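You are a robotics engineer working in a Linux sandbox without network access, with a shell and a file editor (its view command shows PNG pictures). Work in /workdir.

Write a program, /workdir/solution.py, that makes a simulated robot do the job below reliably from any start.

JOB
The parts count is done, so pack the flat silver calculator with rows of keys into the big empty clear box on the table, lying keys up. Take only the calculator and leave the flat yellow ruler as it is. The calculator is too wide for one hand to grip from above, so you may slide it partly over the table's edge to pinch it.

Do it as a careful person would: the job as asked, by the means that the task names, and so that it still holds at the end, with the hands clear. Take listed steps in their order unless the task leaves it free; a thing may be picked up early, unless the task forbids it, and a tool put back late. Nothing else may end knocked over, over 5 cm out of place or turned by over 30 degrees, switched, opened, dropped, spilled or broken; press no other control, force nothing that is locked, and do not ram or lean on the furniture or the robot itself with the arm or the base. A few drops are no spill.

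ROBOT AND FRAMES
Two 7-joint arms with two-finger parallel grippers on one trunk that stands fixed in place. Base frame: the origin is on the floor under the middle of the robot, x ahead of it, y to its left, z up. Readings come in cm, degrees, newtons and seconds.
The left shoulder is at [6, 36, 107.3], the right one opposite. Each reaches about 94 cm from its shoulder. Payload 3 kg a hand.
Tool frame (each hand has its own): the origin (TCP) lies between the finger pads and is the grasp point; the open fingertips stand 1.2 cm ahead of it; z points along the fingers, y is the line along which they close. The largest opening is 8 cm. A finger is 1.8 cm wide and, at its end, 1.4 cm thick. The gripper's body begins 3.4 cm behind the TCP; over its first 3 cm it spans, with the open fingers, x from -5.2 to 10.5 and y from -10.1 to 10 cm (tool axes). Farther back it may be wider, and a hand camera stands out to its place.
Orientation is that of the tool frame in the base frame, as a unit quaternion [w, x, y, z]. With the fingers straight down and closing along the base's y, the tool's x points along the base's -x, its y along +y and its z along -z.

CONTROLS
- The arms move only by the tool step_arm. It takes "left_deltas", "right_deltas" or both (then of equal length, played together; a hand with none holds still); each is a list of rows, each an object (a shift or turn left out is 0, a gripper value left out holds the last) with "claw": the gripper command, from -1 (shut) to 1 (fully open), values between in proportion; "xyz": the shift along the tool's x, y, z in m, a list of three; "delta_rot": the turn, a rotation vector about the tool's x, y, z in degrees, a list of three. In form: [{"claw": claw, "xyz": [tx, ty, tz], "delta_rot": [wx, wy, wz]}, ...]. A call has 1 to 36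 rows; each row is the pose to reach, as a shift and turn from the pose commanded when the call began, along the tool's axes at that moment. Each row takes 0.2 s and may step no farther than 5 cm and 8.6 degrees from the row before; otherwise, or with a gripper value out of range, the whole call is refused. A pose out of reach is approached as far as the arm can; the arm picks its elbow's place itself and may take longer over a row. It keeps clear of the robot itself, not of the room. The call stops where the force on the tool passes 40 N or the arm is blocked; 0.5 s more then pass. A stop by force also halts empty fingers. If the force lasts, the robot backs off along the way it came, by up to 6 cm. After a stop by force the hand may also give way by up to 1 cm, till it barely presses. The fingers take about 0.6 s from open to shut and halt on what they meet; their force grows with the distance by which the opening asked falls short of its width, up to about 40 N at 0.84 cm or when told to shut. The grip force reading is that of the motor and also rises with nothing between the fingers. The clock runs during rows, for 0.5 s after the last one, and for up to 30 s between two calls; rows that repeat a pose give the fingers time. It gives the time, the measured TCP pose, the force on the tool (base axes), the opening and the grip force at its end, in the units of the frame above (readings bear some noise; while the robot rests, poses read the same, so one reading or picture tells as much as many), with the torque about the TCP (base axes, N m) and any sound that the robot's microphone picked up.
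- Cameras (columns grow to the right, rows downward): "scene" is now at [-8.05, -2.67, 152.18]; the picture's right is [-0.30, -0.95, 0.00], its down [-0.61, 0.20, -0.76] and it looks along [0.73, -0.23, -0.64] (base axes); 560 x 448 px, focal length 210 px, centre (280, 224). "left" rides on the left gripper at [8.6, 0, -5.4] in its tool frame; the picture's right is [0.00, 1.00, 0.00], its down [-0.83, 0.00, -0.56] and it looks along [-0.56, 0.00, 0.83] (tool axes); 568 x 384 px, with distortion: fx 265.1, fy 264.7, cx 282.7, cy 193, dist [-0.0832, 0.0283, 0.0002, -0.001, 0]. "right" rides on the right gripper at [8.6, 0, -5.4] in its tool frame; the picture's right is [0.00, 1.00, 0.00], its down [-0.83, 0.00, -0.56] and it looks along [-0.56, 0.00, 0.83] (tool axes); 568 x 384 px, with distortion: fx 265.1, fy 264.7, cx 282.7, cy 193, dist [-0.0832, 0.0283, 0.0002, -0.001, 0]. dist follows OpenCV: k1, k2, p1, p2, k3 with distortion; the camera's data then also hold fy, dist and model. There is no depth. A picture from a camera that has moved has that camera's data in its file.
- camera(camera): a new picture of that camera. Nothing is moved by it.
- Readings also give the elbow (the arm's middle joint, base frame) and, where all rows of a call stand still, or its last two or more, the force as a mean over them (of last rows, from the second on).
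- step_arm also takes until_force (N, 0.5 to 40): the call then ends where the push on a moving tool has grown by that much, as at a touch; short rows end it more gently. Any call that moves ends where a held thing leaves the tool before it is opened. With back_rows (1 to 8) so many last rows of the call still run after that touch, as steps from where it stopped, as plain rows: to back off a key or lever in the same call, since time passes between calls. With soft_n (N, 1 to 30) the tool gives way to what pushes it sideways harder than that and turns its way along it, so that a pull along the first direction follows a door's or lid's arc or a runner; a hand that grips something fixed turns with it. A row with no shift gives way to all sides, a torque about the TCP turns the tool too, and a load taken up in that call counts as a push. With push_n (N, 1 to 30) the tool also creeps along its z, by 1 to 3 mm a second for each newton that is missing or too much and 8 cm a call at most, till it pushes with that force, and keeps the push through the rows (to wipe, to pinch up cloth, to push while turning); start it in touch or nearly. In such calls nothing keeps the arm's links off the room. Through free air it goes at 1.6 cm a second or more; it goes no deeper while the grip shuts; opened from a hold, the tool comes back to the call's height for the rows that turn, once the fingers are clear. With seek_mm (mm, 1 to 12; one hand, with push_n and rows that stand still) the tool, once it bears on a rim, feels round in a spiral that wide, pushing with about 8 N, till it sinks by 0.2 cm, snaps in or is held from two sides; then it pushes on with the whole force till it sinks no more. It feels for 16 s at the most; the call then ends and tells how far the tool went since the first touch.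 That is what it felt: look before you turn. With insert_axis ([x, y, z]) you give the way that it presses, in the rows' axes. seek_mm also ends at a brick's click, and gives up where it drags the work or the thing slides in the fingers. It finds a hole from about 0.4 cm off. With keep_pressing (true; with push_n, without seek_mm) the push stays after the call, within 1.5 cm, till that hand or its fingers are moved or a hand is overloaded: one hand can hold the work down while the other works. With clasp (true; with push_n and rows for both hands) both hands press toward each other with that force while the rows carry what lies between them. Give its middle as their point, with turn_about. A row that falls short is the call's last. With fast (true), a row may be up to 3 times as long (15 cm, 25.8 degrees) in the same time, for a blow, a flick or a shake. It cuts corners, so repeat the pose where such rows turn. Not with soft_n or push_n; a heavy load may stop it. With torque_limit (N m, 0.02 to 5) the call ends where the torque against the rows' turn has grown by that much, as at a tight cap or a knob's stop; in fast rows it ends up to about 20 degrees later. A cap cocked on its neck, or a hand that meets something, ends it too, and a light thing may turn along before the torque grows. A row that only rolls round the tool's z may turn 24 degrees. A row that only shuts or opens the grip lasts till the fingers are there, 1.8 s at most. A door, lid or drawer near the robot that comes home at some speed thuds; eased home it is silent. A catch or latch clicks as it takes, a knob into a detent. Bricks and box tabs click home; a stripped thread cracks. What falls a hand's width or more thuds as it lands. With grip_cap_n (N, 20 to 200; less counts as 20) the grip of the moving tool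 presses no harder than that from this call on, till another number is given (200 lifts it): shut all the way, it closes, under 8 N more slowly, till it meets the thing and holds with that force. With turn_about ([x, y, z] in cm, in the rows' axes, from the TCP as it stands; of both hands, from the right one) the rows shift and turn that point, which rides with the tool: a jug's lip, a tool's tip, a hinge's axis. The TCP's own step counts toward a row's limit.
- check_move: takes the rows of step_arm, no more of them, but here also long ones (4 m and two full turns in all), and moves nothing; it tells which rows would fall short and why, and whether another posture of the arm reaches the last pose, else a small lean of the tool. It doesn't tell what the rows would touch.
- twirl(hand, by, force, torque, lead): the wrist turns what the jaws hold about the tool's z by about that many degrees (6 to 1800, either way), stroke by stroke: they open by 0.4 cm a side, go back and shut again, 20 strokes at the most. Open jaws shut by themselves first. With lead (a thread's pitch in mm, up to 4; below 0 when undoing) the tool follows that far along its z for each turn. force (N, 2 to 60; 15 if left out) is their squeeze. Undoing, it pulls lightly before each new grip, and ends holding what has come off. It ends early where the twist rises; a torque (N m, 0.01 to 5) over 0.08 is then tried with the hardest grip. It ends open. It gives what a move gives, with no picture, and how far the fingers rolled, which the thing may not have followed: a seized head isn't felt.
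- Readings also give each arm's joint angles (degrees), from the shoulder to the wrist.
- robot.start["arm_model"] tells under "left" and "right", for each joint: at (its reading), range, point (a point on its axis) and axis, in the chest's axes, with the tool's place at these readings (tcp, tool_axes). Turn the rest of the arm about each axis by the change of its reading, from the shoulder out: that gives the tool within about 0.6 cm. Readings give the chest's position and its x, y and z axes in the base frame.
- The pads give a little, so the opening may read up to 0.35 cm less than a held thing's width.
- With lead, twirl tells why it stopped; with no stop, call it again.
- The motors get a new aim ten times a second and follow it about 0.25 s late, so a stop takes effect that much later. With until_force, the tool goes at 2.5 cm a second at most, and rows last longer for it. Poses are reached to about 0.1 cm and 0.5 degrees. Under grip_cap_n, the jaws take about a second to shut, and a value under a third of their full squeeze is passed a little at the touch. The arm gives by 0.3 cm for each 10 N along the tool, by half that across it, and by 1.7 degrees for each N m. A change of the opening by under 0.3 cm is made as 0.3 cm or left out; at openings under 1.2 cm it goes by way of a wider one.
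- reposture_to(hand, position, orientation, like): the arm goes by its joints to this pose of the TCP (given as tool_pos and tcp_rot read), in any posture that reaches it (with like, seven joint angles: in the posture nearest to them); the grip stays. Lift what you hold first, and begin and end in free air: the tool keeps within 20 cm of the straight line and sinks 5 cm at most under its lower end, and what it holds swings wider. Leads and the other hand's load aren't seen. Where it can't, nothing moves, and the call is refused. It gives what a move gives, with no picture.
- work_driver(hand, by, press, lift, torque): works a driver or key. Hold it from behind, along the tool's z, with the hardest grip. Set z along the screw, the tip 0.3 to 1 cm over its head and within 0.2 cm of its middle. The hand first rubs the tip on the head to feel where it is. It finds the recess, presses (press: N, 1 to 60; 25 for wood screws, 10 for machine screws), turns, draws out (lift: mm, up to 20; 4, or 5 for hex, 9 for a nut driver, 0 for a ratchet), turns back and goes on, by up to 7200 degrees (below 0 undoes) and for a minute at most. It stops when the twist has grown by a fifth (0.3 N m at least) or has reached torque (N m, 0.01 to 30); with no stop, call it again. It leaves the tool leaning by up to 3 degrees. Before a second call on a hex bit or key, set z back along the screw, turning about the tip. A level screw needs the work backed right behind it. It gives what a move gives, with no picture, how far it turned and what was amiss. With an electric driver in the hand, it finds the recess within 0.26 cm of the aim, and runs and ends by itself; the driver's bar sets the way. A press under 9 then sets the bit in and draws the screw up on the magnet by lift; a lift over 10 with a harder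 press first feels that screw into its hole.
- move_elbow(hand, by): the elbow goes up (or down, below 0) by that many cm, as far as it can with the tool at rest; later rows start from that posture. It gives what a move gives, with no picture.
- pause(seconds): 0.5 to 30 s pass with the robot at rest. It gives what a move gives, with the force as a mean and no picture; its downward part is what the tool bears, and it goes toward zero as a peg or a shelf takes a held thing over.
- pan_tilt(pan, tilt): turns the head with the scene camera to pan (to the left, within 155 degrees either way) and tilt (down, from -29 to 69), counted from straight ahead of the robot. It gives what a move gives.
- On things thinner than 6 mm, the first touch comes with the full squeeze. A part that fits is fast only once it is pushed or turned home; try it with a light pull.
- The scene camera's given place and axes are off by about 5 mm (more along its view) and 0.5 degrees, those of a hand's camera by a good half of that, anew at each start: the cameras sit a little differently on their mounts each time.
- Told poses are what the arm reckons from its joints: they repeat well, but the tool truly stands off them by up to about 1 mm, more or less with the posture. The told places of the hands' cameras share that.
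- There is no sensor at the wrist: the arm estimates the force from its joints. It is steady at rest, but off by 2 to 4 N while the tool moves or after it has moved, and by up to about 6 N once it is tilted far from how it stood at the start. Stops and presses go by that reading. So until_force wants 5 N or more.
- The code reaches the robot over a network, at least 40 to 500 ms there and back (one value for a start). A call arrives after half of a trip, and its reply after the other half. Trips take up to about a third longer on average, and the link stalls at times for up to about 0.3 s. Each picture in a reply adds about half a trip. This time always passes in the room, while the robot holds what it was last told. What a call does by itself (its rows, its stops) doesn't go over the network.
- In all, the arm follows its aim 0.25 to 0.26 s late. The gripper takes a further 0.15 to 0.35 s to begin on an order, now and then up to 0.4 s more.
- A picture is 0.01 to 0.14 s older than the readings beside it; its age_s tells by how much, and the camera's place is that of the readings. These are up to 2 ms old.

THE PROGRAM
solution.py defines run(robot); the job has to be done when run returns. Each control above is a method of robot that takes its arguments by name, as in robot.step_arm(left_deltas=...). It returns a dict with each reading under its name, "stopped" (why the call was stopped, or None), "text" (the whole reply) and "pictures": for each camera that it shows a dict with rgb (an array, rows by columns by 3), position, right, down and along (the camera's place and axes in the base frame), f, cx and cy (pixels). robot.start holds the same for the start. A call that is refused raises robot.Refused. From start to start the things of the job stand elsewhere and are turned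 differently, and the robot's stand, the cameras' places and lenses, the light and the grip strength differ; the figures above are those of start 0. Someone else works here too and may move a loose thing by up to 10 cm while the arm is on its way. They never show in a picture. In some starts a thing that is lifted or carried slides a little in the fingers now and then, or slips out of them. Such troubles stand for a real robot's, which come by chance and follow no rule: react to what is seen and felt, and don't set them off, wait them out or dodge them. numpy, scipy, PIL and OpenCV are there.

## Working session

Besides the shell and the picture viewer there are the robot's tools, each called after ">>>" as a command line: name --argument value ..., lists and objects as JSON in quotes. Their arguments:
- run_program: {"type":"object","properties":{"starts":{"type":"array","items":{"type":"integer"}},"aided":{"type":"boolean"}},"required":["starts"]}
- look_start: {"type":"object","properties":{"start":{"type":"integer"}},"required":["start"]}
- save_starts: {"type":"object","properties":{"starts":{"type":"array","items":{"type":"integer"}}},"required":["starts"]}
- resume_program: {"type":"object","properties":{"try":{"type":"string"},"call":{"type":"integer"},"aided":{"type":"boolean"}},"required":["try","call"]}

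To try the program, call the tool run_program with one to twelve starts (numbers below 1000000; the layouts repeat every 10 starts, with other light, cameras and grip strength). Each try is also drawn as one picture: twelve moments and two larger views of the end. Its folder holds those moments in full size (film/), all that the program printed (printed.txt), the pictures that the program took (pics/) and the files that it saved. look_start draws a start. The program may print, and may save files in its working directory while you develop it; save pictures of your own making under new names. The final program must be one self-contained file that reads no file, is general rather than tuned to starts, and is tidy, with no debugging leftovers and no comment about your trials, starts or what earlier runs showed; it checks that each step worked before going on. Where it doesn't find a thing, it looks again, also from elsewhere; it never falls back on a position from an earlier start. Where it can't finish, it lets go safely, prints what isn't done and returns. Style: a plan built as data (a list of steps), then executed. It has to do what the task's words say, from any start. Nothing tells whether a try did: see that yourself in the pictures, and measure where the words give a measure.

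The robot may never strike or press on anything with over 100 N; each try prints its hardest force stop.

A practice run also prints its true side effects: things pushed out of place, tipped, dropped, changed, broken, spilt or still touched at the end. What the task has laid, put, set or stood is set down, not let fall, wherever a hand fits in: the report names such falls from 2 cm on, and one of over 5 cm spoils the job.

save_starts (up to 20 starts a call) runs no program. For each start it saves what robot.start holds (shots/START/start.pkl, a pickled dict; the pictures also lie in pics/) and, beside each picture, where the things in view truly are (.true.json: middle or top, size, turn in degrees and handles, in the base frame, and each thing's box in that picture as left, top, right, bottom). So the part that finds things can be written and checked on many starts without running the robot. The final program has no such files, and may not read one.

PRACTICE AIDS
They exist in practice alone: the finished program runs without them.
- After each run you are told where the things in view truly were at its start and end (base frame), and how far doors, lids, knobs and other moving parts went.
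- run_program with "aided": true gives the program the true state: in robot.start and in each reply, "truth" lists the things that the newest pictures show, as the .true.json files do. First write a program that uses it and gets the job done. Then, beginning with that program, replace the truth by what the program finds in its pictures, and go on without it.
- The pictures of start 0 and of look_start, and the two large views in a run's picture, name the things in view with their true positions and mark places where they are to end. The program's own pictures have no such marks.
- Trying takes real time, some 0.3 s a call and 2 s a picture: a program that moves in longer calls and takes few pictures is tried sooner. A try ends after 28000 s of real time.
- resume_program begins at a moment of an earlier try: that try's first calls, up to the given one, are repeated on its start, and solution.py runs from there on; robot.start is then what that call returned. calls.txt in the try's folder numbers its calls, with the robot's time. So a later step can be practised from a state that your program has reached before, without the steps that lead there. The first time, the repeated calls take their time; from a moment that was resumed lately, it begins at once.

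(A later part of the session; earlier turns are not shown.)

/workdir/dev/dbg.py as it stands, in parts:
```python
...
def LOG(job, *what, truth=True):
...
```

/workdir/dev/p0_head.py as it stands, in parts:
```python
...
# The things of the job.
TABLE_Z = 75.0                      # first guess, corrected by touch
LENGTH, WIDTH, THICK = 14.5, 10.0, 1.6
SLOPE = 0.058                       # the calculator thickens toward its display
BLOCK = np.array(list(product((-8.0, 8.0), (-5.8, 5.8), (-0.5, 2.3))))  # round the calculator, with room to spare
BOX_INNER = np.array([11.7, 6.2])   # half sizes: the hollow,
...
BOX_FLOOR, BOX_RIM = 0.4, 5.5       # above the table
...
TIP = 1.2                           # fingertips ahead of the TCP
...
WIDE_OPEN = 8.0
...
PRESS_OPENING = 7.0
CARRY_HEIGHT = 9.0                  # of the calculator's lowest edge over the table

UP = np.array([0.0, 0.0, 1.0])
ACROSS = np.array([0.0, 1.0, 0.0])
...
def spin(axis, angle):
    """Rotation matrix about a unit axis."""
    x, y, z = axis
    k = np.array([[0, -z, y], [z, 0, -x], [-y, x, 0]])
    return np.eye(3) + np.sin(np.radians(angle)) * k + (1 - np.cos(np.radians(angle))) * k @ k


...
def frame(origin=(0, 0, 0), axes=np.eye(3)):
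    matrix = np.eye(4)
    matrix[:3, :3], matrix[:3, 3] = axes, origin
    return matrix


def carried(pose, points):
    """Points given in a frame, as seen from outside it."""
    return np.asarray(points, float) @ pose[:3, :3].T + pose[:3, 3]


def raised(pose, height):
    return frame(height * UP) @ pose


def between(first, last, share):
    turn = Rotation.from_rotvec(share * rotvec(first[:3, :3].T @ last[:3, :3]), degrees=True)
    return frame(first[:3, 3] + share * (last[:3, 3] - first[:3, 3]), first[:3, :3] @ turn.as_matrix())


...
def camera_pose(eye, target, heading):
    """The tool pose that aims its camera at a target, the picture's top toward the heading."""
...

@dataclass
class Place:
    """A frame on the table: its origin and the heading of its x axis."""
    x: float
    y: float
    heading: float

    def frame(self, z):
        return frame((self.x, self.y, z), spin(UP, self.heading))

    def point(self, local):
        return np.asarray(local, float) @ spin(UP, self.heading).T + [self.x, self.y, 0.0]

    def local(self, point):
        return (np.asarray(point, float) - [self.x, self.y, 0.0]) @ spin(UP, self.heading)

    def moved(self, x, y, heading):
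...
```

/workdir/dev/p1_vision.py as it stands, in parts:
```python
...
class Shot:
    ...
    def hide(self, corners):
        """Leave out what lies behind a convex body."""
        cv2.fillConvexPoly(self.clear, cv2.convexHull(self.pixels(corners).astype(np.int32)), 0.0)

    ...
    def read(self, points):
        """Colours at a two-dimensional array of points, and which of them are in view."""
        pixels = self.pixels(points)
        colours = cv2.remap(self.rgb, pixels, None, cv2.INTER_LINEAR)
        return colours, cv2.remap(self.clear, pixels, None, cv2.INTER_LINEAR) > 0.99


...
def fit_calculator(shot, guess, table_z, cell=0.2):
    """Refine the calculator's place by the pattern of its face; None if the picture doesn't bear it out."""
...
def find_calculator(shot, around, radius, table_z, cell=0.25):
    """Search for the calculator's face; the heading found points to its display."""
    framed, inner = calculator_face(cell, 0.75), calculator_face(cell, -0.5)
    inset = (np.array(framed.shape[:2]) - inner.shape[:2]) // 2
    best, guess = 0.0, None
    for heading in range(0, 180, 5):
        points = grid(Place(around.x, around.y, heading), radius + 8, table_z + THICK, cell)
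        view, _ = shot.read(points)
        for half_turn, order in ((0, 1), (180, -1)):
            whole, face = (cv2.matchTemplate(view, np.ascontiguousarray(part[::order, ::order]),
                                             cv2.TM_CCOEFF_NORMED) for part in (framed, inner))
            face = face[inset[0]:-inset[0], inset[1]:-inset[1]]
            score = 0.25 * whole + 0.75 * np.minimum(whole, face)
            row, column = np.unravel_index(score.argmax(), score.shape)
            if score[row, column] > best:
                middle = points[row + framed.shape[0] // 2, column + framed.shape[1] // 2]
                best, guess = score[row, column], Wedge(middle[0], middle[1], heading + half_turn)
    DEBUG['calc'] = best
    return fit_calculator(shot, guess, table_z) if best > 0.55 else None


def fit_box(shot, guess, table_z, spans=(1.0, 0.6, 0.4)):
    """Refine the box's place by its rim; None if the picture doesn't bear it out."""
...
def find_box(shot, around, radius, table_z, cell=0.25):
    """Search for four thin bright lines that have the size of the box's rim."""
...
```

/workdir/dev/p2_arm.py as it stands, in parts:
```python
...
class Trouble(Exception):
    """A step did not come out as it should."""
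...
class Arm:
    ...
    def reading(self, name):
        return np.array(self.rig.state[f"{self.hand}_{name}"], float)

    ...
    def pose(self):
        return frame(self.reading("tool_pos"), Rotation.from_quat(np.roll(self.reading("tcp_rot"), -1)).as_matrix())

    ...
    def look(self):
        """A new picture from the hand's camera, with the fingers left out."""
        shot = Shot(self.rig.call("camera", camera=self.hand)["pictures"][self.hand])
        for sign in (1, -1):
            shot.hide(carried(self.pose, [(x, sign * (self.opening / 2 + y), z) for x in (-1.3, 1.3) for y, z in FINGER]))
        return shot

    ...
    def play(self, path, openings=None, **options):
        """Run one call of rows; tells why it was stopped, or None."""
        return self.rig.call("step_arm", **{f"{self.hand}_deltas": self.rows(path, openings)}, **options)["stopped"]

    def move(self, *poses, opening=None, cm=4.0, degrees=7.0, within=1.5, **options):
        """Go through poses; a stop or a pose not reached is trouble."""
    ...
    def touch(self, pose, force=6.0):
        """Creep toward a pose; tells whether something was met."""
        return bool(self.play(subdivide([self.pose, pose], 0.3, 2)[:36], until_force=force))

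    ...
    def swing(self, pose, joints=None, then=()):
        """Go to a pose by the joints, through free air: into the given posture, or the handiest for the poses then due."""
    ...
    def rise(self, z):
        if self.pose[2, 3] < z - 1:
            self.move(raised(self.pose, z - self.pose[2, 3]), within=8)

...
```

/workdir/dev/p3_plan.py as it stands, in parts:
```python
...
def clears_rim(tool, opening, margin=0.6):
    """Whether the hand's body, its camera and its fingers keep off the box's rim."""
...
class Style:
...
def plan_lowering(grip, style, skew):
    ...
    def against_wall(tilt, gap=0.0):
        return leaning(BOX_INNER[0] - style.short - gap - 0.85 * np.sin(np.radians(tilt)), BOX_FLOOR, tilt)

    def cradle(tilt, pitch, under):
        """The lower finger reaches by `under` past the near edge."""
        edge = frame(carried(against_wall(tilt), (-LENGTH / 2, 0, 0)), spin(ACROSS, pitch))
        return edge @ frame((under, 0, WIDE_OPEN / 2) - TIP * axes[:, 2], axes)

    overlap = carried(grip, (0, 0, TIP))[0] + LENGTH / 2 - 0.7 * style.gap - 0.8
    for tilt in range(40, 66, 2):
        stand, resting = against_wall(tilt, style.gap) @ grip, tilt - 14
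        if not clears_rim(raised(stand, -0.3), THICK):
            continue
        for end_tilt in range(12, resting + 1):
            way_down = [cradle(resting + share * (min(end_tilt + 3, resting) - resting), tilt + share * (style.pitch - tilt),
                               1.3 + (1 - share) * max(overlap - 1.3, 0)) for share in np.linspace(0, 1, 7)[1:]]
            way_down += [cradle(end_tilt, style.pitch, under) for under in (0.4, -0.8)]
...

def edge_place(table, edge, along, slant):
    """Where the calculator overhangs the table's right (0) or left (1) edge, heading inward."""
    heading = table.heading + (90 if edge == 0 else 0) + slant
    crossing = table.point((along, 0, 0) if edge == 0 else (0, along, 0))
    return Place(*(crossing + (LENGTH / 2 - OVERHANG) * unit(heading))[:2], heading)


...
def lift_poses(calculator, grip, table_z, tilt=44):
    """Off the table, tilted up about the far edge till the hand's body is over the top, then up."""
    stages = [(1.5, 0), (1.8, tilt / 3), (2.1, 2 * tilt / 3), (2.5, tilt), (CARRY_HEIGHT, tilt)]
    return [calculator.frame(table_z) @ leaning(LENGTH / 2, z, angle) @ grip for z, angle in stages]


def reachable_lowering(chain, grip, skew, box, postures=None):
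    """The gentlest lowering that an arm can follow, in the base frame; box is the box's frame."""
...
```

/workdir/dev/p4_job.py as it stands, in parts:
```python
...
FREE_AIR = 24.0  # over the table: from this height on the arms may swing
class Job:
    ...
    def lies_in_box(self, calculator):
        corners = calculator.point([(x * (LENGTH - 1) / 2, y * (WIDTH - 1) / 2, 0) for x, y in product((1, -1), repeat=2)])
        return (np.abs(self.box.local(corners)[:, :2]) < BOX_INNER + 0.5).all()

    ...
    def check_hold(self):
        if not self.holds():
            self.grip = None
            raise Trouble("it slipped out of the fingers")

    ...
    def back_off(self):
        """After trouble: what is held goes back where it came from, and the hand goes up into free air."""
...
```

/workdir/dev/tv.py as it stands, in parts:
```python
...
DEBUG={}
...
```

```bash
cd /workdir/dev; cat p4_job.py dbg.py lg.sh mk.sh common.py
```

```text
# --------------------------------------------------------------------- job

# The hand that looks, its camera's place and the point that it looks at.
VIEWS = (("right", (63, 3, 128), (66, 3, 75)), ("left", (60, 12, 126), (69, 0, 75)),
         ("right", (57, -14, 122), (70, 0, 75)), ("left", (56, 24, 122), (66, 6, 75)))
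FREE_AIR = 24.0  # over the table: from this height on the arms may swing


class Job:
    """What is known so far, and the steps that the plan is made of."""

    def __init__(self, robot):
        self.rig = Rig(robot)
        self.arm = self.rig.arms["right"]
        self.table_z = TABLE_Z
        self.calculator = self.box = self.table = self.planner = self.method = self.lowering = None
        self.grip = None  # while the calculator is held
        self.packed = False

    def use(self, hand):
        for other in self.rig.arms.values():
            if other.hand != hand:
                other.park()
        self.arm = self.rig.arms[hand]

    def lies_in_box(self, calculator):
        corners = calculator.point([(x * (LENGTH - 1) / 2, y * (WIDTH - 1) / 2, 0) for x, y in product((1, -1), repeat=2)])
        return (np.abs(self.box.local(corners)[:, :2]) < BOX_INNER + 0.5).all()

    def survey(self):
        calculator = box = None
        for hand, eye, target in VIEWS:
            self.use(hand)
            self.arm.swing(camera_pose(eye, target, 0))
            shot = self.arm.look()
            calculator = calculator or find_calculator(shot, Place(68, 3, 0), 32, self.table_z)
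            box = box or find_box(shot, Place(76, -2, 0), 28, self.table_z)
            if calculator and not self.table:
                self.table = find_table(shot, calculator, self.table_z)
            LOG(self, 'survey', calculator, box, self.table, DEBUG.get('calc'), DEBUG.get('fit'), DEBUG.get('box'), DEBUG.get('boxfit'), DEBUG.get('tablefit'))
            if calculator and box and self.table:
                self.calculator, self.box, self.packed = calculator, box, False
                self.packed = self.lies_in_box(calculator)
                self.planner = SlidePlanner(self.table, *find_clutter(shot, calculator, box, self.table, self.table_z))
                return
        missing = [name for name, thing in (("calculator", calculator), ("box", box), ("table's edge", self.table)) if not thing]
        raise Trouble(f"no view shows the {' or the '.join(missing)}")

    def choose(self):
        self.method = choose_method(self.rig.arms, self.calculator, self.box, self.table, self.planner, self.table_z)
        if self.method is None:
            raise Trouble("neither arm reaches from the table's edge into the box")
        LOG(self, 'method', self.method, DEBUG['lowering'], truth=False)
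        self.box = self.box.facing(self.method.box_heading)
        self.use(self.method.hand)

    def see_calculator(self, expected, within):
        """Where the working hand's camera shows the calculator, which has to be near the place expected."""
        found = fit_calculator(self.arm.look(), expected, self.table_z)
        LOG(self, 'see', found, expected, DEBUG['fit'])
        if found is None or found.distance(expected) > within or abs(found.heading - expected.heading) > 7 * within:
            raise Trouble("the calculator is not where it was expected")
        return found

    def press(self):
        arm = self.arm
        cost, places = self.planner.best(self.calculator, self.method.goal)
        way = [press_pose(place, self.table_z) for place in places]
        arm.swing(raised(way[0], FREE_AIR - 3), then=way)
        arm.move(raised(way[0], 9), opening=PRESS_OPENING)
        LOG(self, 'slide', cost, DEBUG['lacks'], truth=False)
        self.calculator = self.see_calculator(places[0], 2.0)
        contact = press_pose(self.calculator, self.table_z)
        arm.move(raised(contact, 5), raised(contact, 2), cm=2)
        met = arm.touch(raised(contact, -0.8))
        LOG(self, 'touch', met, arm.pose[2, 3] - contact[2, 3], truth=False)
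        if not met or abs(arm.pose[2, 3] - contact[2, 3]) > 0.6:
            raise Trouble("the fingers did not meet the calculator's top")
        self.see_calculator(self.calculator, 1.0)

    def slide(self):
        arm = self.arm
        places = self.planner.best(self.calculator, self.method.goal, either_end=False)[1]
        way = [press_pose(place, self.table_z) for place in places]
        arm.play([way[0]] * 3, push_n=PRESS_FORCE)
        arm.move(*way[1:], cm=0.8, degrees=3.5, push_n=PRESS_FORCE)
        arm.move(raised(way[-1], 1.5), cm=0.5)
        arm.move(raised(way[-1], FREE_AIR - 3) @ frame((6, 0, 0)))
        self.calculator = self.see_calculator(places[-1], 2.0)
        if not -OVERHANG - 1.2 < self.table.depth(self.calculator.point((-LENGTH / 2, 0, 0))) < -OVERHANG + 1.2:
            raise Trouble("it does not stand out over the edge as far as it should")

    def pinch_pose(self):
        return self.calculator.frame(self.table_z + 0.1) @ nominal_grip(self.calculator, self.method.roll, self.method.skew)

    def pinch(self):
        arm = self.arm
        above, ready = approach_poses(self.pinch_pose())
        arm.swing(above, self.method.posture)
        arm.move(raised(ready, 12), opening=6)
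        seen = self.see_calculator(self.calculator, 1.5)
        self.calculator = seen.moved((seen.x + self.calculator.x) / 2, (seen.y + self.calculator.y) / 2, self.calculator.heading)
        pinch = self.pinch_pose()
        arm.move(approach_poses(pinch)[1])
        arm.move(pinch @ frame((0, 0, -4)), cm=1.5)
        if arm.touch(pinch, 8):
            arm.move(arm.pose @ frame((0, 0, -0.3)))
            LOG(self, 'bumped', apart(arm.pose, pinch))
        if apart(arm.pose, pinch)[0] > 1.3:
            raise Trouble("the fingers met something before they were round its end")
        arm.set_jaws(0, 6)
        arm.look()
        LOG(self, 'pinched')
        if not self.holds():
            raise Trouble(f"the jaws shut to {arm.opening:.1f} cm")
        self.grip = np.linalg.inv(self.calculator.frame(self.table_z + 0.1)) @ arm.pose

    def holds(self):
        return abs(self.arm.opening - self.calculator.top(BITE - LENGTH / 2)) < 0.45

    def check_hold(self):
        if not self.holds():
            self.grip = None
            raise Trouble("it slipped out of the fingers")

    def carry(self):
        arm, box = self.arm, self.box.frame(self.table_z)
        arm.move(*lift_poses(self.calculator, self.grip, self.table_z), cm=1.5, degrees=4)
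        arm.look()
        LOG(self, 'lifted')
        self.check_hold()
        self.lowering = reachable_lowering(arm.chain, self.grip, self.method.skew, box, [arm.reading("joint angles")])
        if self.lowering is None:
            raise Trouble("the box is out of reach")
        for back in (7, 0):
            arm.move(box @ self.lowering.hover @ frame((0, 0, -back)), cm=2, degrees=5)
            shot = arm.look()
            shot.hide(carried(arm.pose @ np.linalg.inv(self.grip), BLOCK))
            found = fit_box(shot, self.box, self.table_z)
            LOG(self, 'hover', self.lowering.roughness, found, DEBUG['boxfit'])
            self.check_hold()
        self.box = found or self.box

    def stand(self):
        arm, stand = self.arm, self.box.frame(self.table_z) @ self.lowering.stand
        arm.move(self.box.frame(self.table_z) @ self.lowering.hover)
        met = arm.touch(raised(stand, -0.8))
        arm.look()
        LOG(self, 'stood', met, arm.pose[2, 3] - stand[2, 3])
        self.check_hold()
        if abs(arm.pose[2, 3] - stand[2, 3]) > 1.5:
            raise Trouble("its far end did not come down on the box's floor")

    def lower(self):
        arm, box = self.arm, self.box.frame(self.table_z)
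        self.grip = None
        arm.play([arm.pose] * 12, np.linspace(arm.opening + 0.5, WIDE_OPEN, 12))
        way = [box @ pose for pose in self.lowering.way_down]
        arm.move(*way[:-2], cm=0.3, degrees=2)
        arm.look()
        LOG(self, 'low')
        arm.move(*way[-2:], cm=0.25)
        arm.move(box @ self.lowering.away, cm=1.5)
        arm.rise(self.table_z + FREE_AIR)

    def inspect(self):
        self.arm.swing(camera_pose((self.box.x - 14, self.box.y, self.table_z + 40), (self.box.x, self.box.y, self.table_z), 0))
        shot = self.arm.look()
        self.box = fit_box(shot, self.box, self.table_z) or self.box
        found = find_calculator(shot, self.box, 8, self.table_z + BOX_FLOOR)
        LOG(self, 'end', found, DEBUG['calc'], DEBUG['fit'], self.box)
        if found is None or not self.lies_in_box(found):
            raise Trouble("it is not to be seen there")
        self.packed = True

    def back_off(self):
        """After trouble: what is held goes back where it came from, and the hand goes up into free air."""
        arm = self.arm
        if self.grip is not None:
            way = lift_poses(self.calculator, self.grip, self.table_z)[::-1]
            arm.rise(way[0][2, 3])
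            arm.move(*way, cm=1.5, degrees=4)
            arm.touch(raised(way[-1], -1.7))
            self.grip = None
        if arm.pose[2, 3] < self.table_z + FREE_AIR - 2:
            if abs(arm.pose[2, 2]) < 0.3:
                arm.set_jaws(6)
                arm.move(arm.pose @ frame((0, 0, -7)), cm=1.5)
            arm.rise(self.table_z + FREE_AIR)
        arm.set_jaws(WIDE_OPEN)


PLAN = [
    ("find the calculator, the box and the table's edges", Job.survey),
    ("choose a hand, an edge and a way into the box", Job.choose),
    ("put two fingertips on the calculator", Job.press),
    ("slide the calculator partly over the edge", Job.slide),
    ("pinch the calculator's free end", Job.pinch),
    ("carry the calculator over the box", Job.carry),
    ("stand the calculator's far end in the box", Job.stand),
    ("lower the calculator's near end and let go", Job.lower),
    ("see the calculator lie keys up in the box", Job.inspect),
]
ATTEMPTS = 4


def run(robot):
    job = Job(robot)
    for _ in range(ATTEMPTS):
        try:
            for aim, step in PLAN:
                step(job)
                if job.packed:
                    print("The calculator lies keys up in the box.")
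                    return
        except Trouble as trouble:
            print(f"Could not {aim}: {trouble}.")
            LOG(job, 'TROUBLE', aim, trouble)
            try:
                job.back_off()
            except Trouble as trouble:
                print(f"Could not back off: {trouble}.")
                break
    print("Not done: the calculator is not packed into the box.")

DEBUG = {}
np.set_printoptions(linewidth=250, precision=2, suppress=True)
def LOOK(arm):
    return arm.look()
def LOG(job, *what, truth=True):
    import re, json
    arm = job.arm; st = job.rig.state
    line = f"[{st['time_s']}] " + ' '.join(str(w) for w in what)
    line = re.sub(r'np\.float64\(([^)]*)\)', r'\1', line); line = re.sub(r'(\d\.\d\d)\d+', r'\1', line); line = re.sub(r'\s+', ' ', line)
    line = re.sub(r', slope=-?0.05|x=|y=|heading=', '', line)
    line += f"\n      {arm.hand} p={arm.pose[:3,3]} q={arm.reading('joint angles').round().astype(int)} F={arm.reading('wrist_force')} open={arm.reading('opening')}"
    if truth and 'truth' in st:
        T = {t['name']: t for t in st['truth']}
        c = T.get('calculator'); b = T.get('clear box')
        if c: line += f"\n      TRUE calc {c['centre']} hd={c['yaw']+90} tilt={c['tilt']} in tool={carried(np.linalg.inv(arm.pose), c['centre'])}"
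        if b: line += f" box {b['top'][:2]} {b['yaw']}"
    with open('log.txt', 'a') as f: f.write(line + '\n')
# compact log view
for d in "$@"; do echo "== $d"; grep -v "^      \(left\|right\) p=" /workdir/runs/$d/log.txt | sed 's/posture=.*cost/cost/; s/array//g' | tr '\n' '~' | sed 's/~      TRUE/ | T/g' | tr '~' '\n' | tr -s ' ' | cut -c1-${W:-230}; done
cd /workdir/dev; cat p0_head.py p1_vision.py p2_arm.py p3_plan.py p4_job.py dbg.py > ../solution.py; python3 -m py_compile ../solution.py
import pickle, json, numpy as np, cv2
def load(i): return pickle.load(open(f'/workdir/shots/{i}/start.pkl','rb'))
def truth(i):
    th={}
    for c in ['scene','left','right']:
        for t in json.load(open(f'/workdir/shots/{i}/pics/000_{c}.true.json'))['things']:
            th.setdefault(t['name'],t)
    return th
def project(p,P):
    d=np.asarray(P,float)-np.asarray(p['position'])
    z=d@np.asarray(p['along']); zz=np.maximum(z,1e-3)
    x=d@np.asarray(p['right'])/zz; y=d@np.asarray(p['down'])/zz
    r2=x*x+y*y
    if p.get('dist') is not None:
        k1,k2,p1,p2,k3=p['dist']
        g=1+k1*r2+k2*r2**2+k3*r2**3
        x,y=x*g+2*p1*x*y+p2*(r2+2*x*x), y*g+p1*(r2+2*y*y)+2*p2*x*y
    u=p['cx']+p['f']*x; v=p['cy']+p.get('fy',p['f'])*y
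    bad=(z<1)|(r2>4)
    return np.stack([np.where(bad,-1e4,u),np.where(bad,-1e4,v)],-1)
def top(p,z,x0=30,x1=130,y0=-50,y1=55,res=0.25):
    xs=np.arange(x1,x0,-res); ys=np.arange(y1,y0,-res)
    X,Y=np.meshgrid(xs,ys,indexing='ij')
    uv=project(p,np.stack([X,Y,np.full_like(X,z)],-1)).astype(np.float32)
    return cv2.remap(p['rgb'],uv[...,0],uv[...,1],cv2.INTER_LINEAR)
def loadpic(f):
    p=json.load(open(f.replace('.png','.json'))); p['rgb']=cv2.imread(f)[:,:,::-1].copy()
    for k in('position','right','down','along'): p[k]=np.array(p[k])
    return p
```

```bash
cd /workdir; sh dev/lg.sh 011_start23 011_start21; ls runs/011_start23/pics | grep png; cat dev/mont.py
```

```text
== 011_start23
[6.5] survey Wedge(54.33, 10.92, 318.29) Place(76.66, -4.60, 87.29) Place(46.13, 10.22, -45.01) 0.67 0.92 1.0 (44, 88, 132) (([107, 111]), ([116, 116])) | T calc [54.4, 11.2, 76.0] hd=-42.0 tilt=0 in tool=[-29.55 -8.3 30.96] box [
[6.5] method Method(hand='left', roll=-1, skew=0, goal=Wedge(52.83, 13.43, 292.98), box_-92.70, cost=27.33) (26.55, 18.48)
[20.2] slide 11.70 [1.8 1.1 4.8 2.46 9.34]
[20.2] see Wedge(54.51, 11.31, 317.04) Wedge(54.33, 10.92, 318.29) 0.94 | T calc [54.4, 11.2, 76.0] hd=-42.0 tilt=0 in tool=[ 6.11 0.36 11.14] box [76.7, -4.2] -93.0
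[26.2] touch True 0.05
[26.2] see Wedge(54.41, 11.40, 315.75) Wedge(54.51, 11.31, 317.04) 0.94 | T calc [54.5, 11.2, 76.0] hd=-42.0 tilt=0 in tool=[ 5.95 -0.07 2.17] box [76.7, -4.2] -93.0
[34.4] see Wedge(52.68, 13.51, 294.97) Wedge(52.83, 13.43, 292.98) 0.92 | T calc [52.5, 13.5, 76.0] hd=-65.0 tilt=0 in tool=[ 0.14 -0.34 23.12] box [76.7, -4.2] -93.0
[40.1] see Wedge(52.74, 13.84, 293.76) Wedge(52.68, 13.51, 294.97) 0.89 | T calc [52.5, 13.5, 76.0] hd=-65.0 tilt=0 in tool=[ 0.07 12.01 11.54] box [76.7, -4.2] -93.0
[50.6] pinched | T calc [52.6, 13.5, 76.1] hd=-65.0 tilt=1 in tool=[ 0.17 -0.16 5.2 ] box [76.7, -4.2] -93.0
[55.5] lifted | T calc [53.9, 10.7, 89.2] hd=-66.0 tilt=45 in tool=[ 0.14 -0.17 5.79] box [76.7, -4.2] -93.0
[59.9] hover 12 None (0, 62, 72) | T calc [76.5, -6.0, 92.9] hd=267.0 tilt=41 in tool=[ 0.15 -0.06 6.4 ] box [76.7, -4.2] -93.0
[62.1] hover 12 None (0, 53, 55) | T calc [76.2, -11.4, 88.6] hd=267.0 tilt=41 in tool=[ 0.22 -0.09 6.31] box [76.7, -4.2] -93.0
[70.4] stood True 0.85 | T calc [76.1, -11.9, 80.8] hd=266.0 tilt=39 in tool=[ 0.25 -0.26 6.72] box [76.7, -6.3] -94.0
[78.4] low | T calc [76.2, -10.8, 76.4] hd=266.0 tilt=0 in tool=[ 0.23 -2.14 6.71] box [76.7, -6.3] -94.0
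[89.2] end Wedge(75.89, -10.10, 266.19) 0.73 0.93 Place(76.36, -5.46, 265.46) | T calc [76.3, -10.4, 76.4] hd=266.0 tilt=0 in tool=[-14.24 5.96 28.57] box [76.7, -5.9] -94.0
== 011_start21
[5.8] survey Wedge(59.16, 5.06, 265.23) Place(81.08, -7.64, 88.20) Place(42.82, 7.36, -44.72) 0.83 0.91 1.0 (44, 88, 132) (([102, 116]), ([116, 116])) | T calc [59.0, 4.7, 76.0] hd=265.0 tilt=0 in tool=[-26.14 -1.5 33.57] box [80.
[5.8] method Method(hand='right', roll=1, skew=0, goal=Wedge(55.92, -2.15, 427.27), box_88.20, cost=20.72) (20.72, 24.10)
[19.3] slide 6.02 [ 3.05 3.2 5.31 2.46 24.12]
[19.3] see Wedge(58.69, 4.62, 264.41) Wedge(59.16, 5.06, 265.23) 0.83 | T calc [59.0, 4.7, 76.0] hd=265.0 tilt=0 in tool=[ 5.52 -0.06 11.18] box [80.8, -8.1] 88.0
[24.1] touch True 0.10
[24.1] see Wedge(58.73, 4.52, 265.10) Wedge(58.69, 4.62, 264.41) 0.89 | T calc [59.0, 4.7, 76.0] hd=265.0 tilt=0 in tool=[5.92 0.27 2.26] box [80.8, -8.1] 88.0
[40.6] see Wedge(55.58, -2.07, 423.04) Wedge(55.92, -2.15, 427.27) 0.95 | T calc [55.3, -1.8, 76.0] hd=63.0 tilt=0 in tool=[-0.23 0.65 23.2 ] box [80.8, -8.1] 88.0
[46.5] see Wedge(54.85, -2.30, 422.12) Wedge(55.58, -2.07, 423.04) 0.85 | T calc [55.3, -1.8, 76.0] hd=63.0 tilt=0 in tool=[ 0.32 -11.84 11.83] box [80.8, -8.1] 88.0
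[56.0] pinched | T calc [55.3, -1.8, 76.1] hd=63.0 tilt=0 in tool=[0.15 0.14 5.41] box [80.8, -8.1] 88.0
[60.6] lifted | T calc [56.5, 0.6, 89.5] hd=63.0 tilt=45 in tool=[0.14 0.2 5.43] box [80.8, -8.1] 88.0
[64.7] hover 12 None (3, 64, 67) | T calc [81.1, -7.0, 93.4] hd=88.0 tilt=40 in tool=[0.12 0.09 5.44] box [80.8, -8.1] 88.0
[66.8] hover 12 None (0, 47, 48) | T calc [81.1, -1.4, 89.2] hd=88.0 tilt=40 in tool=[0.18 0.18 5.44] box [80.8, -8.1] 88.0
[75.6] stood True -0.02 | T calc [81.3, -1.3, 80.7] hd=88.0 tilt=38 in tool=[0.11 0.28 5.46] box [80.8, -6.9] 88.0
[85.4] low | T calc [81.2, -2.2, 77.7] hd=88.0 tilt=10 in tool=[0.12 2.2 5.1 ] box [80.8, -6.7] 88.0
[95.8] end Wedge(81.26, -1.87, 89.17) 0.69 0.82 Place(80.95, -8.63, 88.30) | T calc [81.1, -2.3, 76.4] hd=88.0 tilt=0 in tool=[-14.01 -5.32 28.85] box [80.8, -6.7] 88.0
[95.8] TROUBLE see the calculator lie keys up in the box it is not to be seen there | T calc [81.1, -2.3, 76.4] hd=88.0 tilt=0 in tool=[-14.01 -5.32 28.85] box [80.8, -6.7] 88.0
[100.8] survey Wedge(81.60, -1.85, 88.15) Place(81.13, -6.31, 88.23) Place(42.82, 7.36, -44.72) 0.74 0.84 0.94 (44, 88, 132) (([102, 116]), ([116, 116])) | T calc [81.1, -2.3, 76.4] hd=88.0 tilt=0 in tool=[-8.06 5.33 46.71] box [8
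000_left.png
000_right.png
000_scene.png
004_right.png
009_left.png
014_left.png
020_left.png
024_left.png
031_left.png
033_left.png
036_left.png
039_left.png
043_left.png
047_left.png
054_left.png
import sys,glob,cv2,numpy as np
# mont.py out cols scale files...
out,cols,sc=sys.argv[1],int(sys.argv[2]),float(sys.argv[3])
ims=[]
for f in sys.argv[4:]:
    im=cv2.imread(f); im=cv2.resize(im,None,fx=sc,fy=sc,interpolation=cv2.INTER_AREA if sc<1 else cv2.INTER_CUBIC)
    cv2.putText(im,'/'.join(f.split('/')[-3::2])[-28:],(3,12),0,0.4,(0,255,255)); ims.append(im)
H=max(i.shape[0] for i in ims);W=max(i.shape[1] for i in ims)
ims=[np.pad(i,((0,H-i.shape[0]),(0,W-i.shape[1]),(0,0))) for i in ims]
while len(ims)%cols: ims.append(np.zeros_like(ims[0]))
cv2.imwrite(out,np.vstack([np.hstack(ims[i:i+cols]) for i in range(0,len(ims),cols)]))
```

```bash
cd /workdir/runs/011_start23/pics; python3 ../../../dev/mont.py /workdir/dev/m.png 3 0.9 031_left.png 033_left.png 036_left.png 039_left.png 043_left.png 047_left.png
```

```text
(no output)
```

View /workdir/dev/m.png

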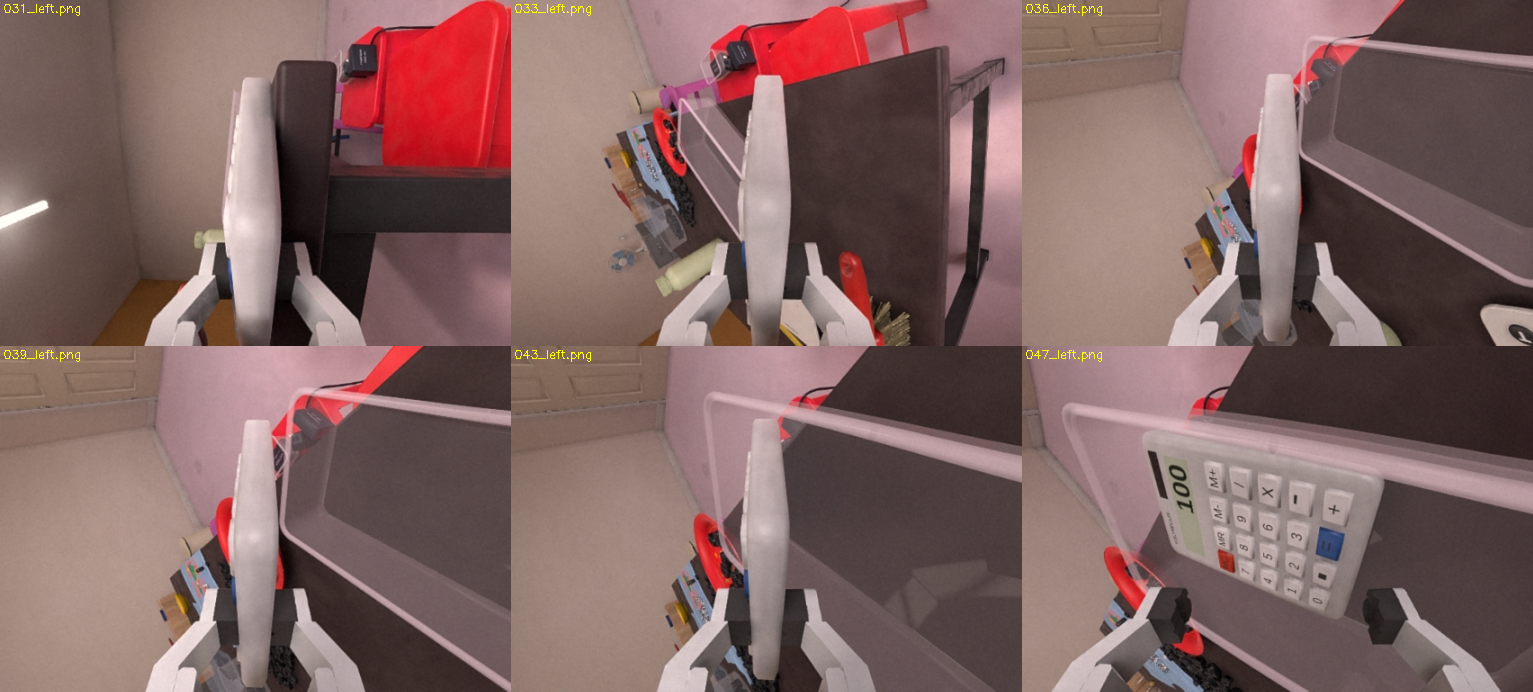

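```bash
cd /workdir/dev && python3 - <<'E'
import re
def sub(f,a,b):
    s=open(f).read(); assert s.count(a)==1,(f,a,s.count(a)); open(f,'w').write(s.replace(a,b))
sub('p0_head.py','TABLE_Z = 75.0                      # first guess, corrected by touch','TABLE_Z = 75.0')
sub('p0_head.py','BLOCK = np.array(list(product((-8.0, 8.0), (-5.8, 5.8), (-0.5, 2.3))))  # round the calculator, with room to spare',
 'BLOCK = np.array(list(product((-7.3, 7.3), (-5.1, 5.1), (-0.1, 2.0))))  # round the calculator')
sub('p0_head.py','CARRY_HEIGHT = 9.0                  # of the calculator\'s lowest edge over the table',
'''CARRY_HEIGHT = 9.0                  # of the calculator's lowest edge over the table
PROBE_GAP = 2.5                     # from the box's far wall to where the floor is first felt for''')
sub('p1_vision.py',"return fit_calculator(shot, guess, table_z) if best > 0.55 else None","return fit_calculator(shot, guess, table_z) if guess else None")
s=open('p3_plan.py').read()
a=s.index('@dataclass\nclass Lowering'); b=s.index('@dataclass\nclass Style')
s=s[:a]+'''@dataclass
class Lowering:
    """How the calculator goes into the box, as tool poses in the box's frame."""
    lookout: np.ndarray
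    probe: np.ndarray
    stand: np.ndarray
    way_down: list
    away: np.ndarray
    roughness: float  # the tilt at which its near edge leaves the finger, and more for a skid

    def landmarks(self):
        return [self.lookout, raised(self.probe, BOX_RIM + 1), raised(self.stand, -0.5),
                self.way_down[3], self.way_down[-3], self.way_down[-2], self.away]


'''+s[b:]
a=s.index('    overlap = carried(grip'); b=s.index('def edge_place')
s=s[:a]+'''    overlap = max(carried(grip, (0, 0, TIP))[0] + LENGTH / 2 - 0.7 * style.gap - 0.8, 1.6)
    for tilt in range(40, 66, 2):
        probe, resting = against_wall(tilt, max(PROBE_GAP - style.short, 0)) @ grip, tilt - 14
        if not clears_rim(raised(probe, -0.3), THICK):
            continue
        for end_tilt in range(12, resting + 1):
            stages = np.linspace((resting, tilt, overlap), (min(end_tilt + 3, resting), style.pitch, 1.3), 7)
            way_down = [cradle(*stage) for stage in (*stages, (end_tilt, style.pitch, 0.4), (end_tilt, style.pitch, -0.8))]
            if all(clears_rim(pose, WIDE_OPEN) for pose in way_down):
                lookout = frame(probe[:3, 3] + CARRY_HEIGHT * UP, spin(ACROSS, 28 - tilt) @ probe[:3, :3])
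                away = raised(way_down[-1], 6) @ frame((0, 0, -2))
                stand = against_wall(tilt, style.gap) @ grip
                return Lowering(lookout, probe, stand, way_down, away, end_tilt + 2 * style.short)
    return None


'''+s[b:]
open('p3_plan.py','w').write(s)
s=open('p4_job.py').read()
a=s.index('    def carry(self):'); b=s.index('    def back_off(self):')
s=s[:a]+'''    def in_box(self, pose):
        return self.box.frame(self.table_z) @ pose

    def plan_way_in(self):
        self.lowering = reachable_lowering(self.arm.chain, self.grip, self.method.skew, self.box.frame(self.table_z),
                                           [self.arm.reading("joint angles")])
        if self.lowering is None:
            raise Trouble("the box is out of reach")

    def carry(self):
        arm = self.arm
        self.plan_way_in()
        arm.move(*lift_poses(self.calculator, self.grip, self.table_z), cm=1.5, degrees=4)
        arm.look()
        LOG(self, 'lifted')
        self.check_hold()
        arm.move(self.in_box(self.lowering.lookout), cm=2, degrees=5)
        shot = arm.look()
        shot.hide(carried(arm.pose @ np.linalg.inv(self.grip), BLOCK))
        box = fit_box(shot, self.box, self.table_z)
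        LOG(self, 'hover', self.lowering.roughness, box, DEBUG['boxfit'])
        self.check_hold()
        if box is None:
            raise Trouble("the box is not where it was")
        self.box = box

    def feel_floor(self, pose):
        """Come down on the box's floor; the height of the touch tells how far the calculator has slid in the fingers."""
        met = self.arm.touch(raised(pose, -1.0))
        self.arm.look()
        self.check_hold()
        steepness = -(pose @ np.linalg.inv(self.grip))[2, 0]
        slid = (self.arm.pose[2, 3] - pose[2, 3] + 0.25) / steepness
        LOG(self, 'floor', met, slid, np.linalg.inv(self.grip)[:3, 3])
        if not met or not -1.2 < slid < 3.0:
            raise Trouble("its far end did not come down on the box's floor")
        self.grip = frame((-slid, 0, 0)) @ self.grip

    def stand(self):
        arm, probe = self.arm, self.in_box(self.lowering.probe)
        arm.move(raised(probe, CARRY_HEIGHT), raised(probe, BOX_RIM + 1.5), cm=2, degrees=5)
        self.feel_floor(probe)
        self.plan_way_in()
        stand = self.in_box(self.lowering.stand)
        arm.move(raised(arm.pose, 0.9), raised(stand, 0.6), cm=0.6, degrees=2)
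        self.feel_floor(stand)

    def lower(self):
        arm, way = self.arm, [self.in_box(pose) for pose in self.lowering.way_down]
        self.grip = None
        shares = np.linspace(0, 1, 12)
        arm.play([between(arm.pose, way[0], share ** 2) for share in shares], np.interp(shares, (0, 1), (arm.opening + 0.5, WIDE_OPEN)))
        arm.look()
        LOG(self, 'opened')
        arm.move(*way[1:-2], cm=0.3, degrees=2)
        arm.look()
        LOG(self, 'low')
        arm.move(*way[-2:], cm=0.25)
        arm.move(self.in_box(self.lowering.away), cm=1.5)
        arm.rise(self.table_z + FREE_AIR)

    def inspect(self):
        self.arm.swing(camera_pose((self.box.x - 14, self.box.y, self.table_z + 40), (self.box.x, self.box.y, self.table_z), 0))
        shot = self.arm.look()
        self.box = find_box(shot, self.box, 6, self.table_z) or self.box
        found = find_calculator(shot, self.box, 8, self.table_z + BOX_FLOOR)
        LOG(self, 'end', found, DEBUG['calc'], DEBUG['fit'], self.box)
        if found is None or not self.lies_in_box(found):
            raise Trouble("it is not to be seen there")
        self.packed = True

'''+s[b:]
open('p4_job.py','w').write(s)
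E
sh mk.sh; cat tp.py; time python3 tp.py
```

```text
import sys,time
from tv import *
exec(open('p2_arm.py').read()+open('p3_plan.py').read())
np.set_printoptions(linewidth=200,precision=1,suppress=True)
CORN={0:(49.7,7),1:(42.7,7),2:(39.2,10.5),3:(46.3,10.5),4:(46.3,17.6),5:(42.7,7),6:(49.7,14),7:(46.3,10.5),8:(46.3,3.5),9:(39.2,10.5)}
class A: pass
import tplot; ims=[]
if __name__=='__main__':
  s=load(0); arms={}
  for h in SIDE: arms[h]=A(); arms[h].chain=Chain(s,h)
  for i in range(10):
    th=truth(i); t0=time.time()
    c=Wedge(*th['calculator']['centre'][:2],th['calculator']['yaw']+90); b=Place(*th['clear box']['top'][:2],th['clear box']['yaw']); tb=Place(*CORN[i],-45)
    br=Place(*th['hand brush']['centre'][:2],45).point(rectangle((14.2,1.8))[0]) if 'hand brush' in th else np.zeros((0,3))
    pl=SlidePlanner(tb,np.vstack([br,b.point(rectangle(BOX_OUTER)[0])]),br)
    m=choose_method(arms,c,b,tb,pl,75)
    if m is None: print(i,None); continue
    o=pl.best(c,m.goal)
    print(i,m.hand,'roll',m.roll,m.skew,np.array(DEBUG['lowering']),tb.local([m.goal.x,m.goal.y,0])[:2],'hd %.0f'%m.goal.heading,m.box_heading,m.posture.round(),'cost %.1f slide %.1f turn %.0f'%(m.cost,o[0],o[1][-1].heading-o[1][0].heading),DEBUG['lacks'],'%.1fs'%(time.time()-t0))
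    ims.append(tplot.plot(tb,b,br,br,o[1],f'{i} {m.hand} {o[0]:.0f}',globals()))
  tplot.save(ims)
0 right roll 1 0 [39.5 30.2] [25.   2.5] hd 427 45.0 [-13.  19.  12. 127. 105.  74. -59.] cost 39.5 slide 24.8 turn 100 [ 0.2  1.2  6.3  1.9 18.1] 1.5s
1 right roll 1 0 [21.  23.5] [16.   2.5] hd 427 88.0 [-10.   6.  17. 151. 118.  78. -70.] cost 21.0 slide 6.3 turn 162 [ 1.8  2.4  5.3  2.5 24.2] 2.3s
2 right roll 1 0 [19.8 21.3] [19.   2.5] hd 427 76.0 [ -7.   1.  17. 153. 120.  74. -68.] cost 19.8 slide 5.5 turn 106 [ 3.2  3.3  6.1  2.5 22. ] 2.1s
3 left roll -1 0 [42.6 18.9] [2.5 7. ] hd -67 -93.0 [-17.   3.   5. 155. 100.  87. -68.] cost 43.2 slide 27.8 turn -25 [ 2.   0.2  4.7  2.5 11.3] 1.6s
4 left roll -1 15 [22.5 11.5] [20.   2.6] hd 45 48.0 [  44.   29.   18.  117.  -96.   98. -126.] cost 29.3 slide 2.9 turn 89 [ 2.1  5.5  4.7  2.6 11.4] 2.2s
5 right roll 1 0 [20.7 17.4] [26.   2.6] hd 45 51.0 [-17.   3.  25. 154. 141.  72. -77.] cost 22.0 slide 8.5 turn 81 [ 1.6  1.8  7.9  2.2 17.3] 1.3s
6 right roll 1 0 [16.8 24.7] [19.   2.5] hd 67 65.0 [ -9.  19.  22. 132. 119.  70. -68.] cost 16.8 slide 2.7 turn -5 [ 4.9 10.   7.9  2.5 10.7] 1.8s
7 left roll 1 0 [21.6 22.7] [8.  2.7] hd 405 -32.0 [ 47.  30.  22. 112. -78. 110.  55.] cost 21.6 slide 7.1 turn 144 [ 3.2  2.1  4.   2.5 23. ] 1.7s
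8 right roll -1 0 [15.3 22.8] [2.5 9. ] hd -23 -26.0 [ 53.  35.  23. 109. -95. 105.  51.] cost 15.3 slide 1.2 turn -3 [7.7 7.2 7.9 2.5 4.7] 2.2s
9 left roll -1 15 [24.6 23.2] [8.  2.7] hd 45 59.0 [  48.   19.   29.  131.  -80.  105. -119.] cost 24.6 slide 4.6 turn -45 [ 8.2  2.8  4.4  2.7 18.2] 2.2s
real	0m19.325s
user	0m18.368s
sys	0m1.056s
```

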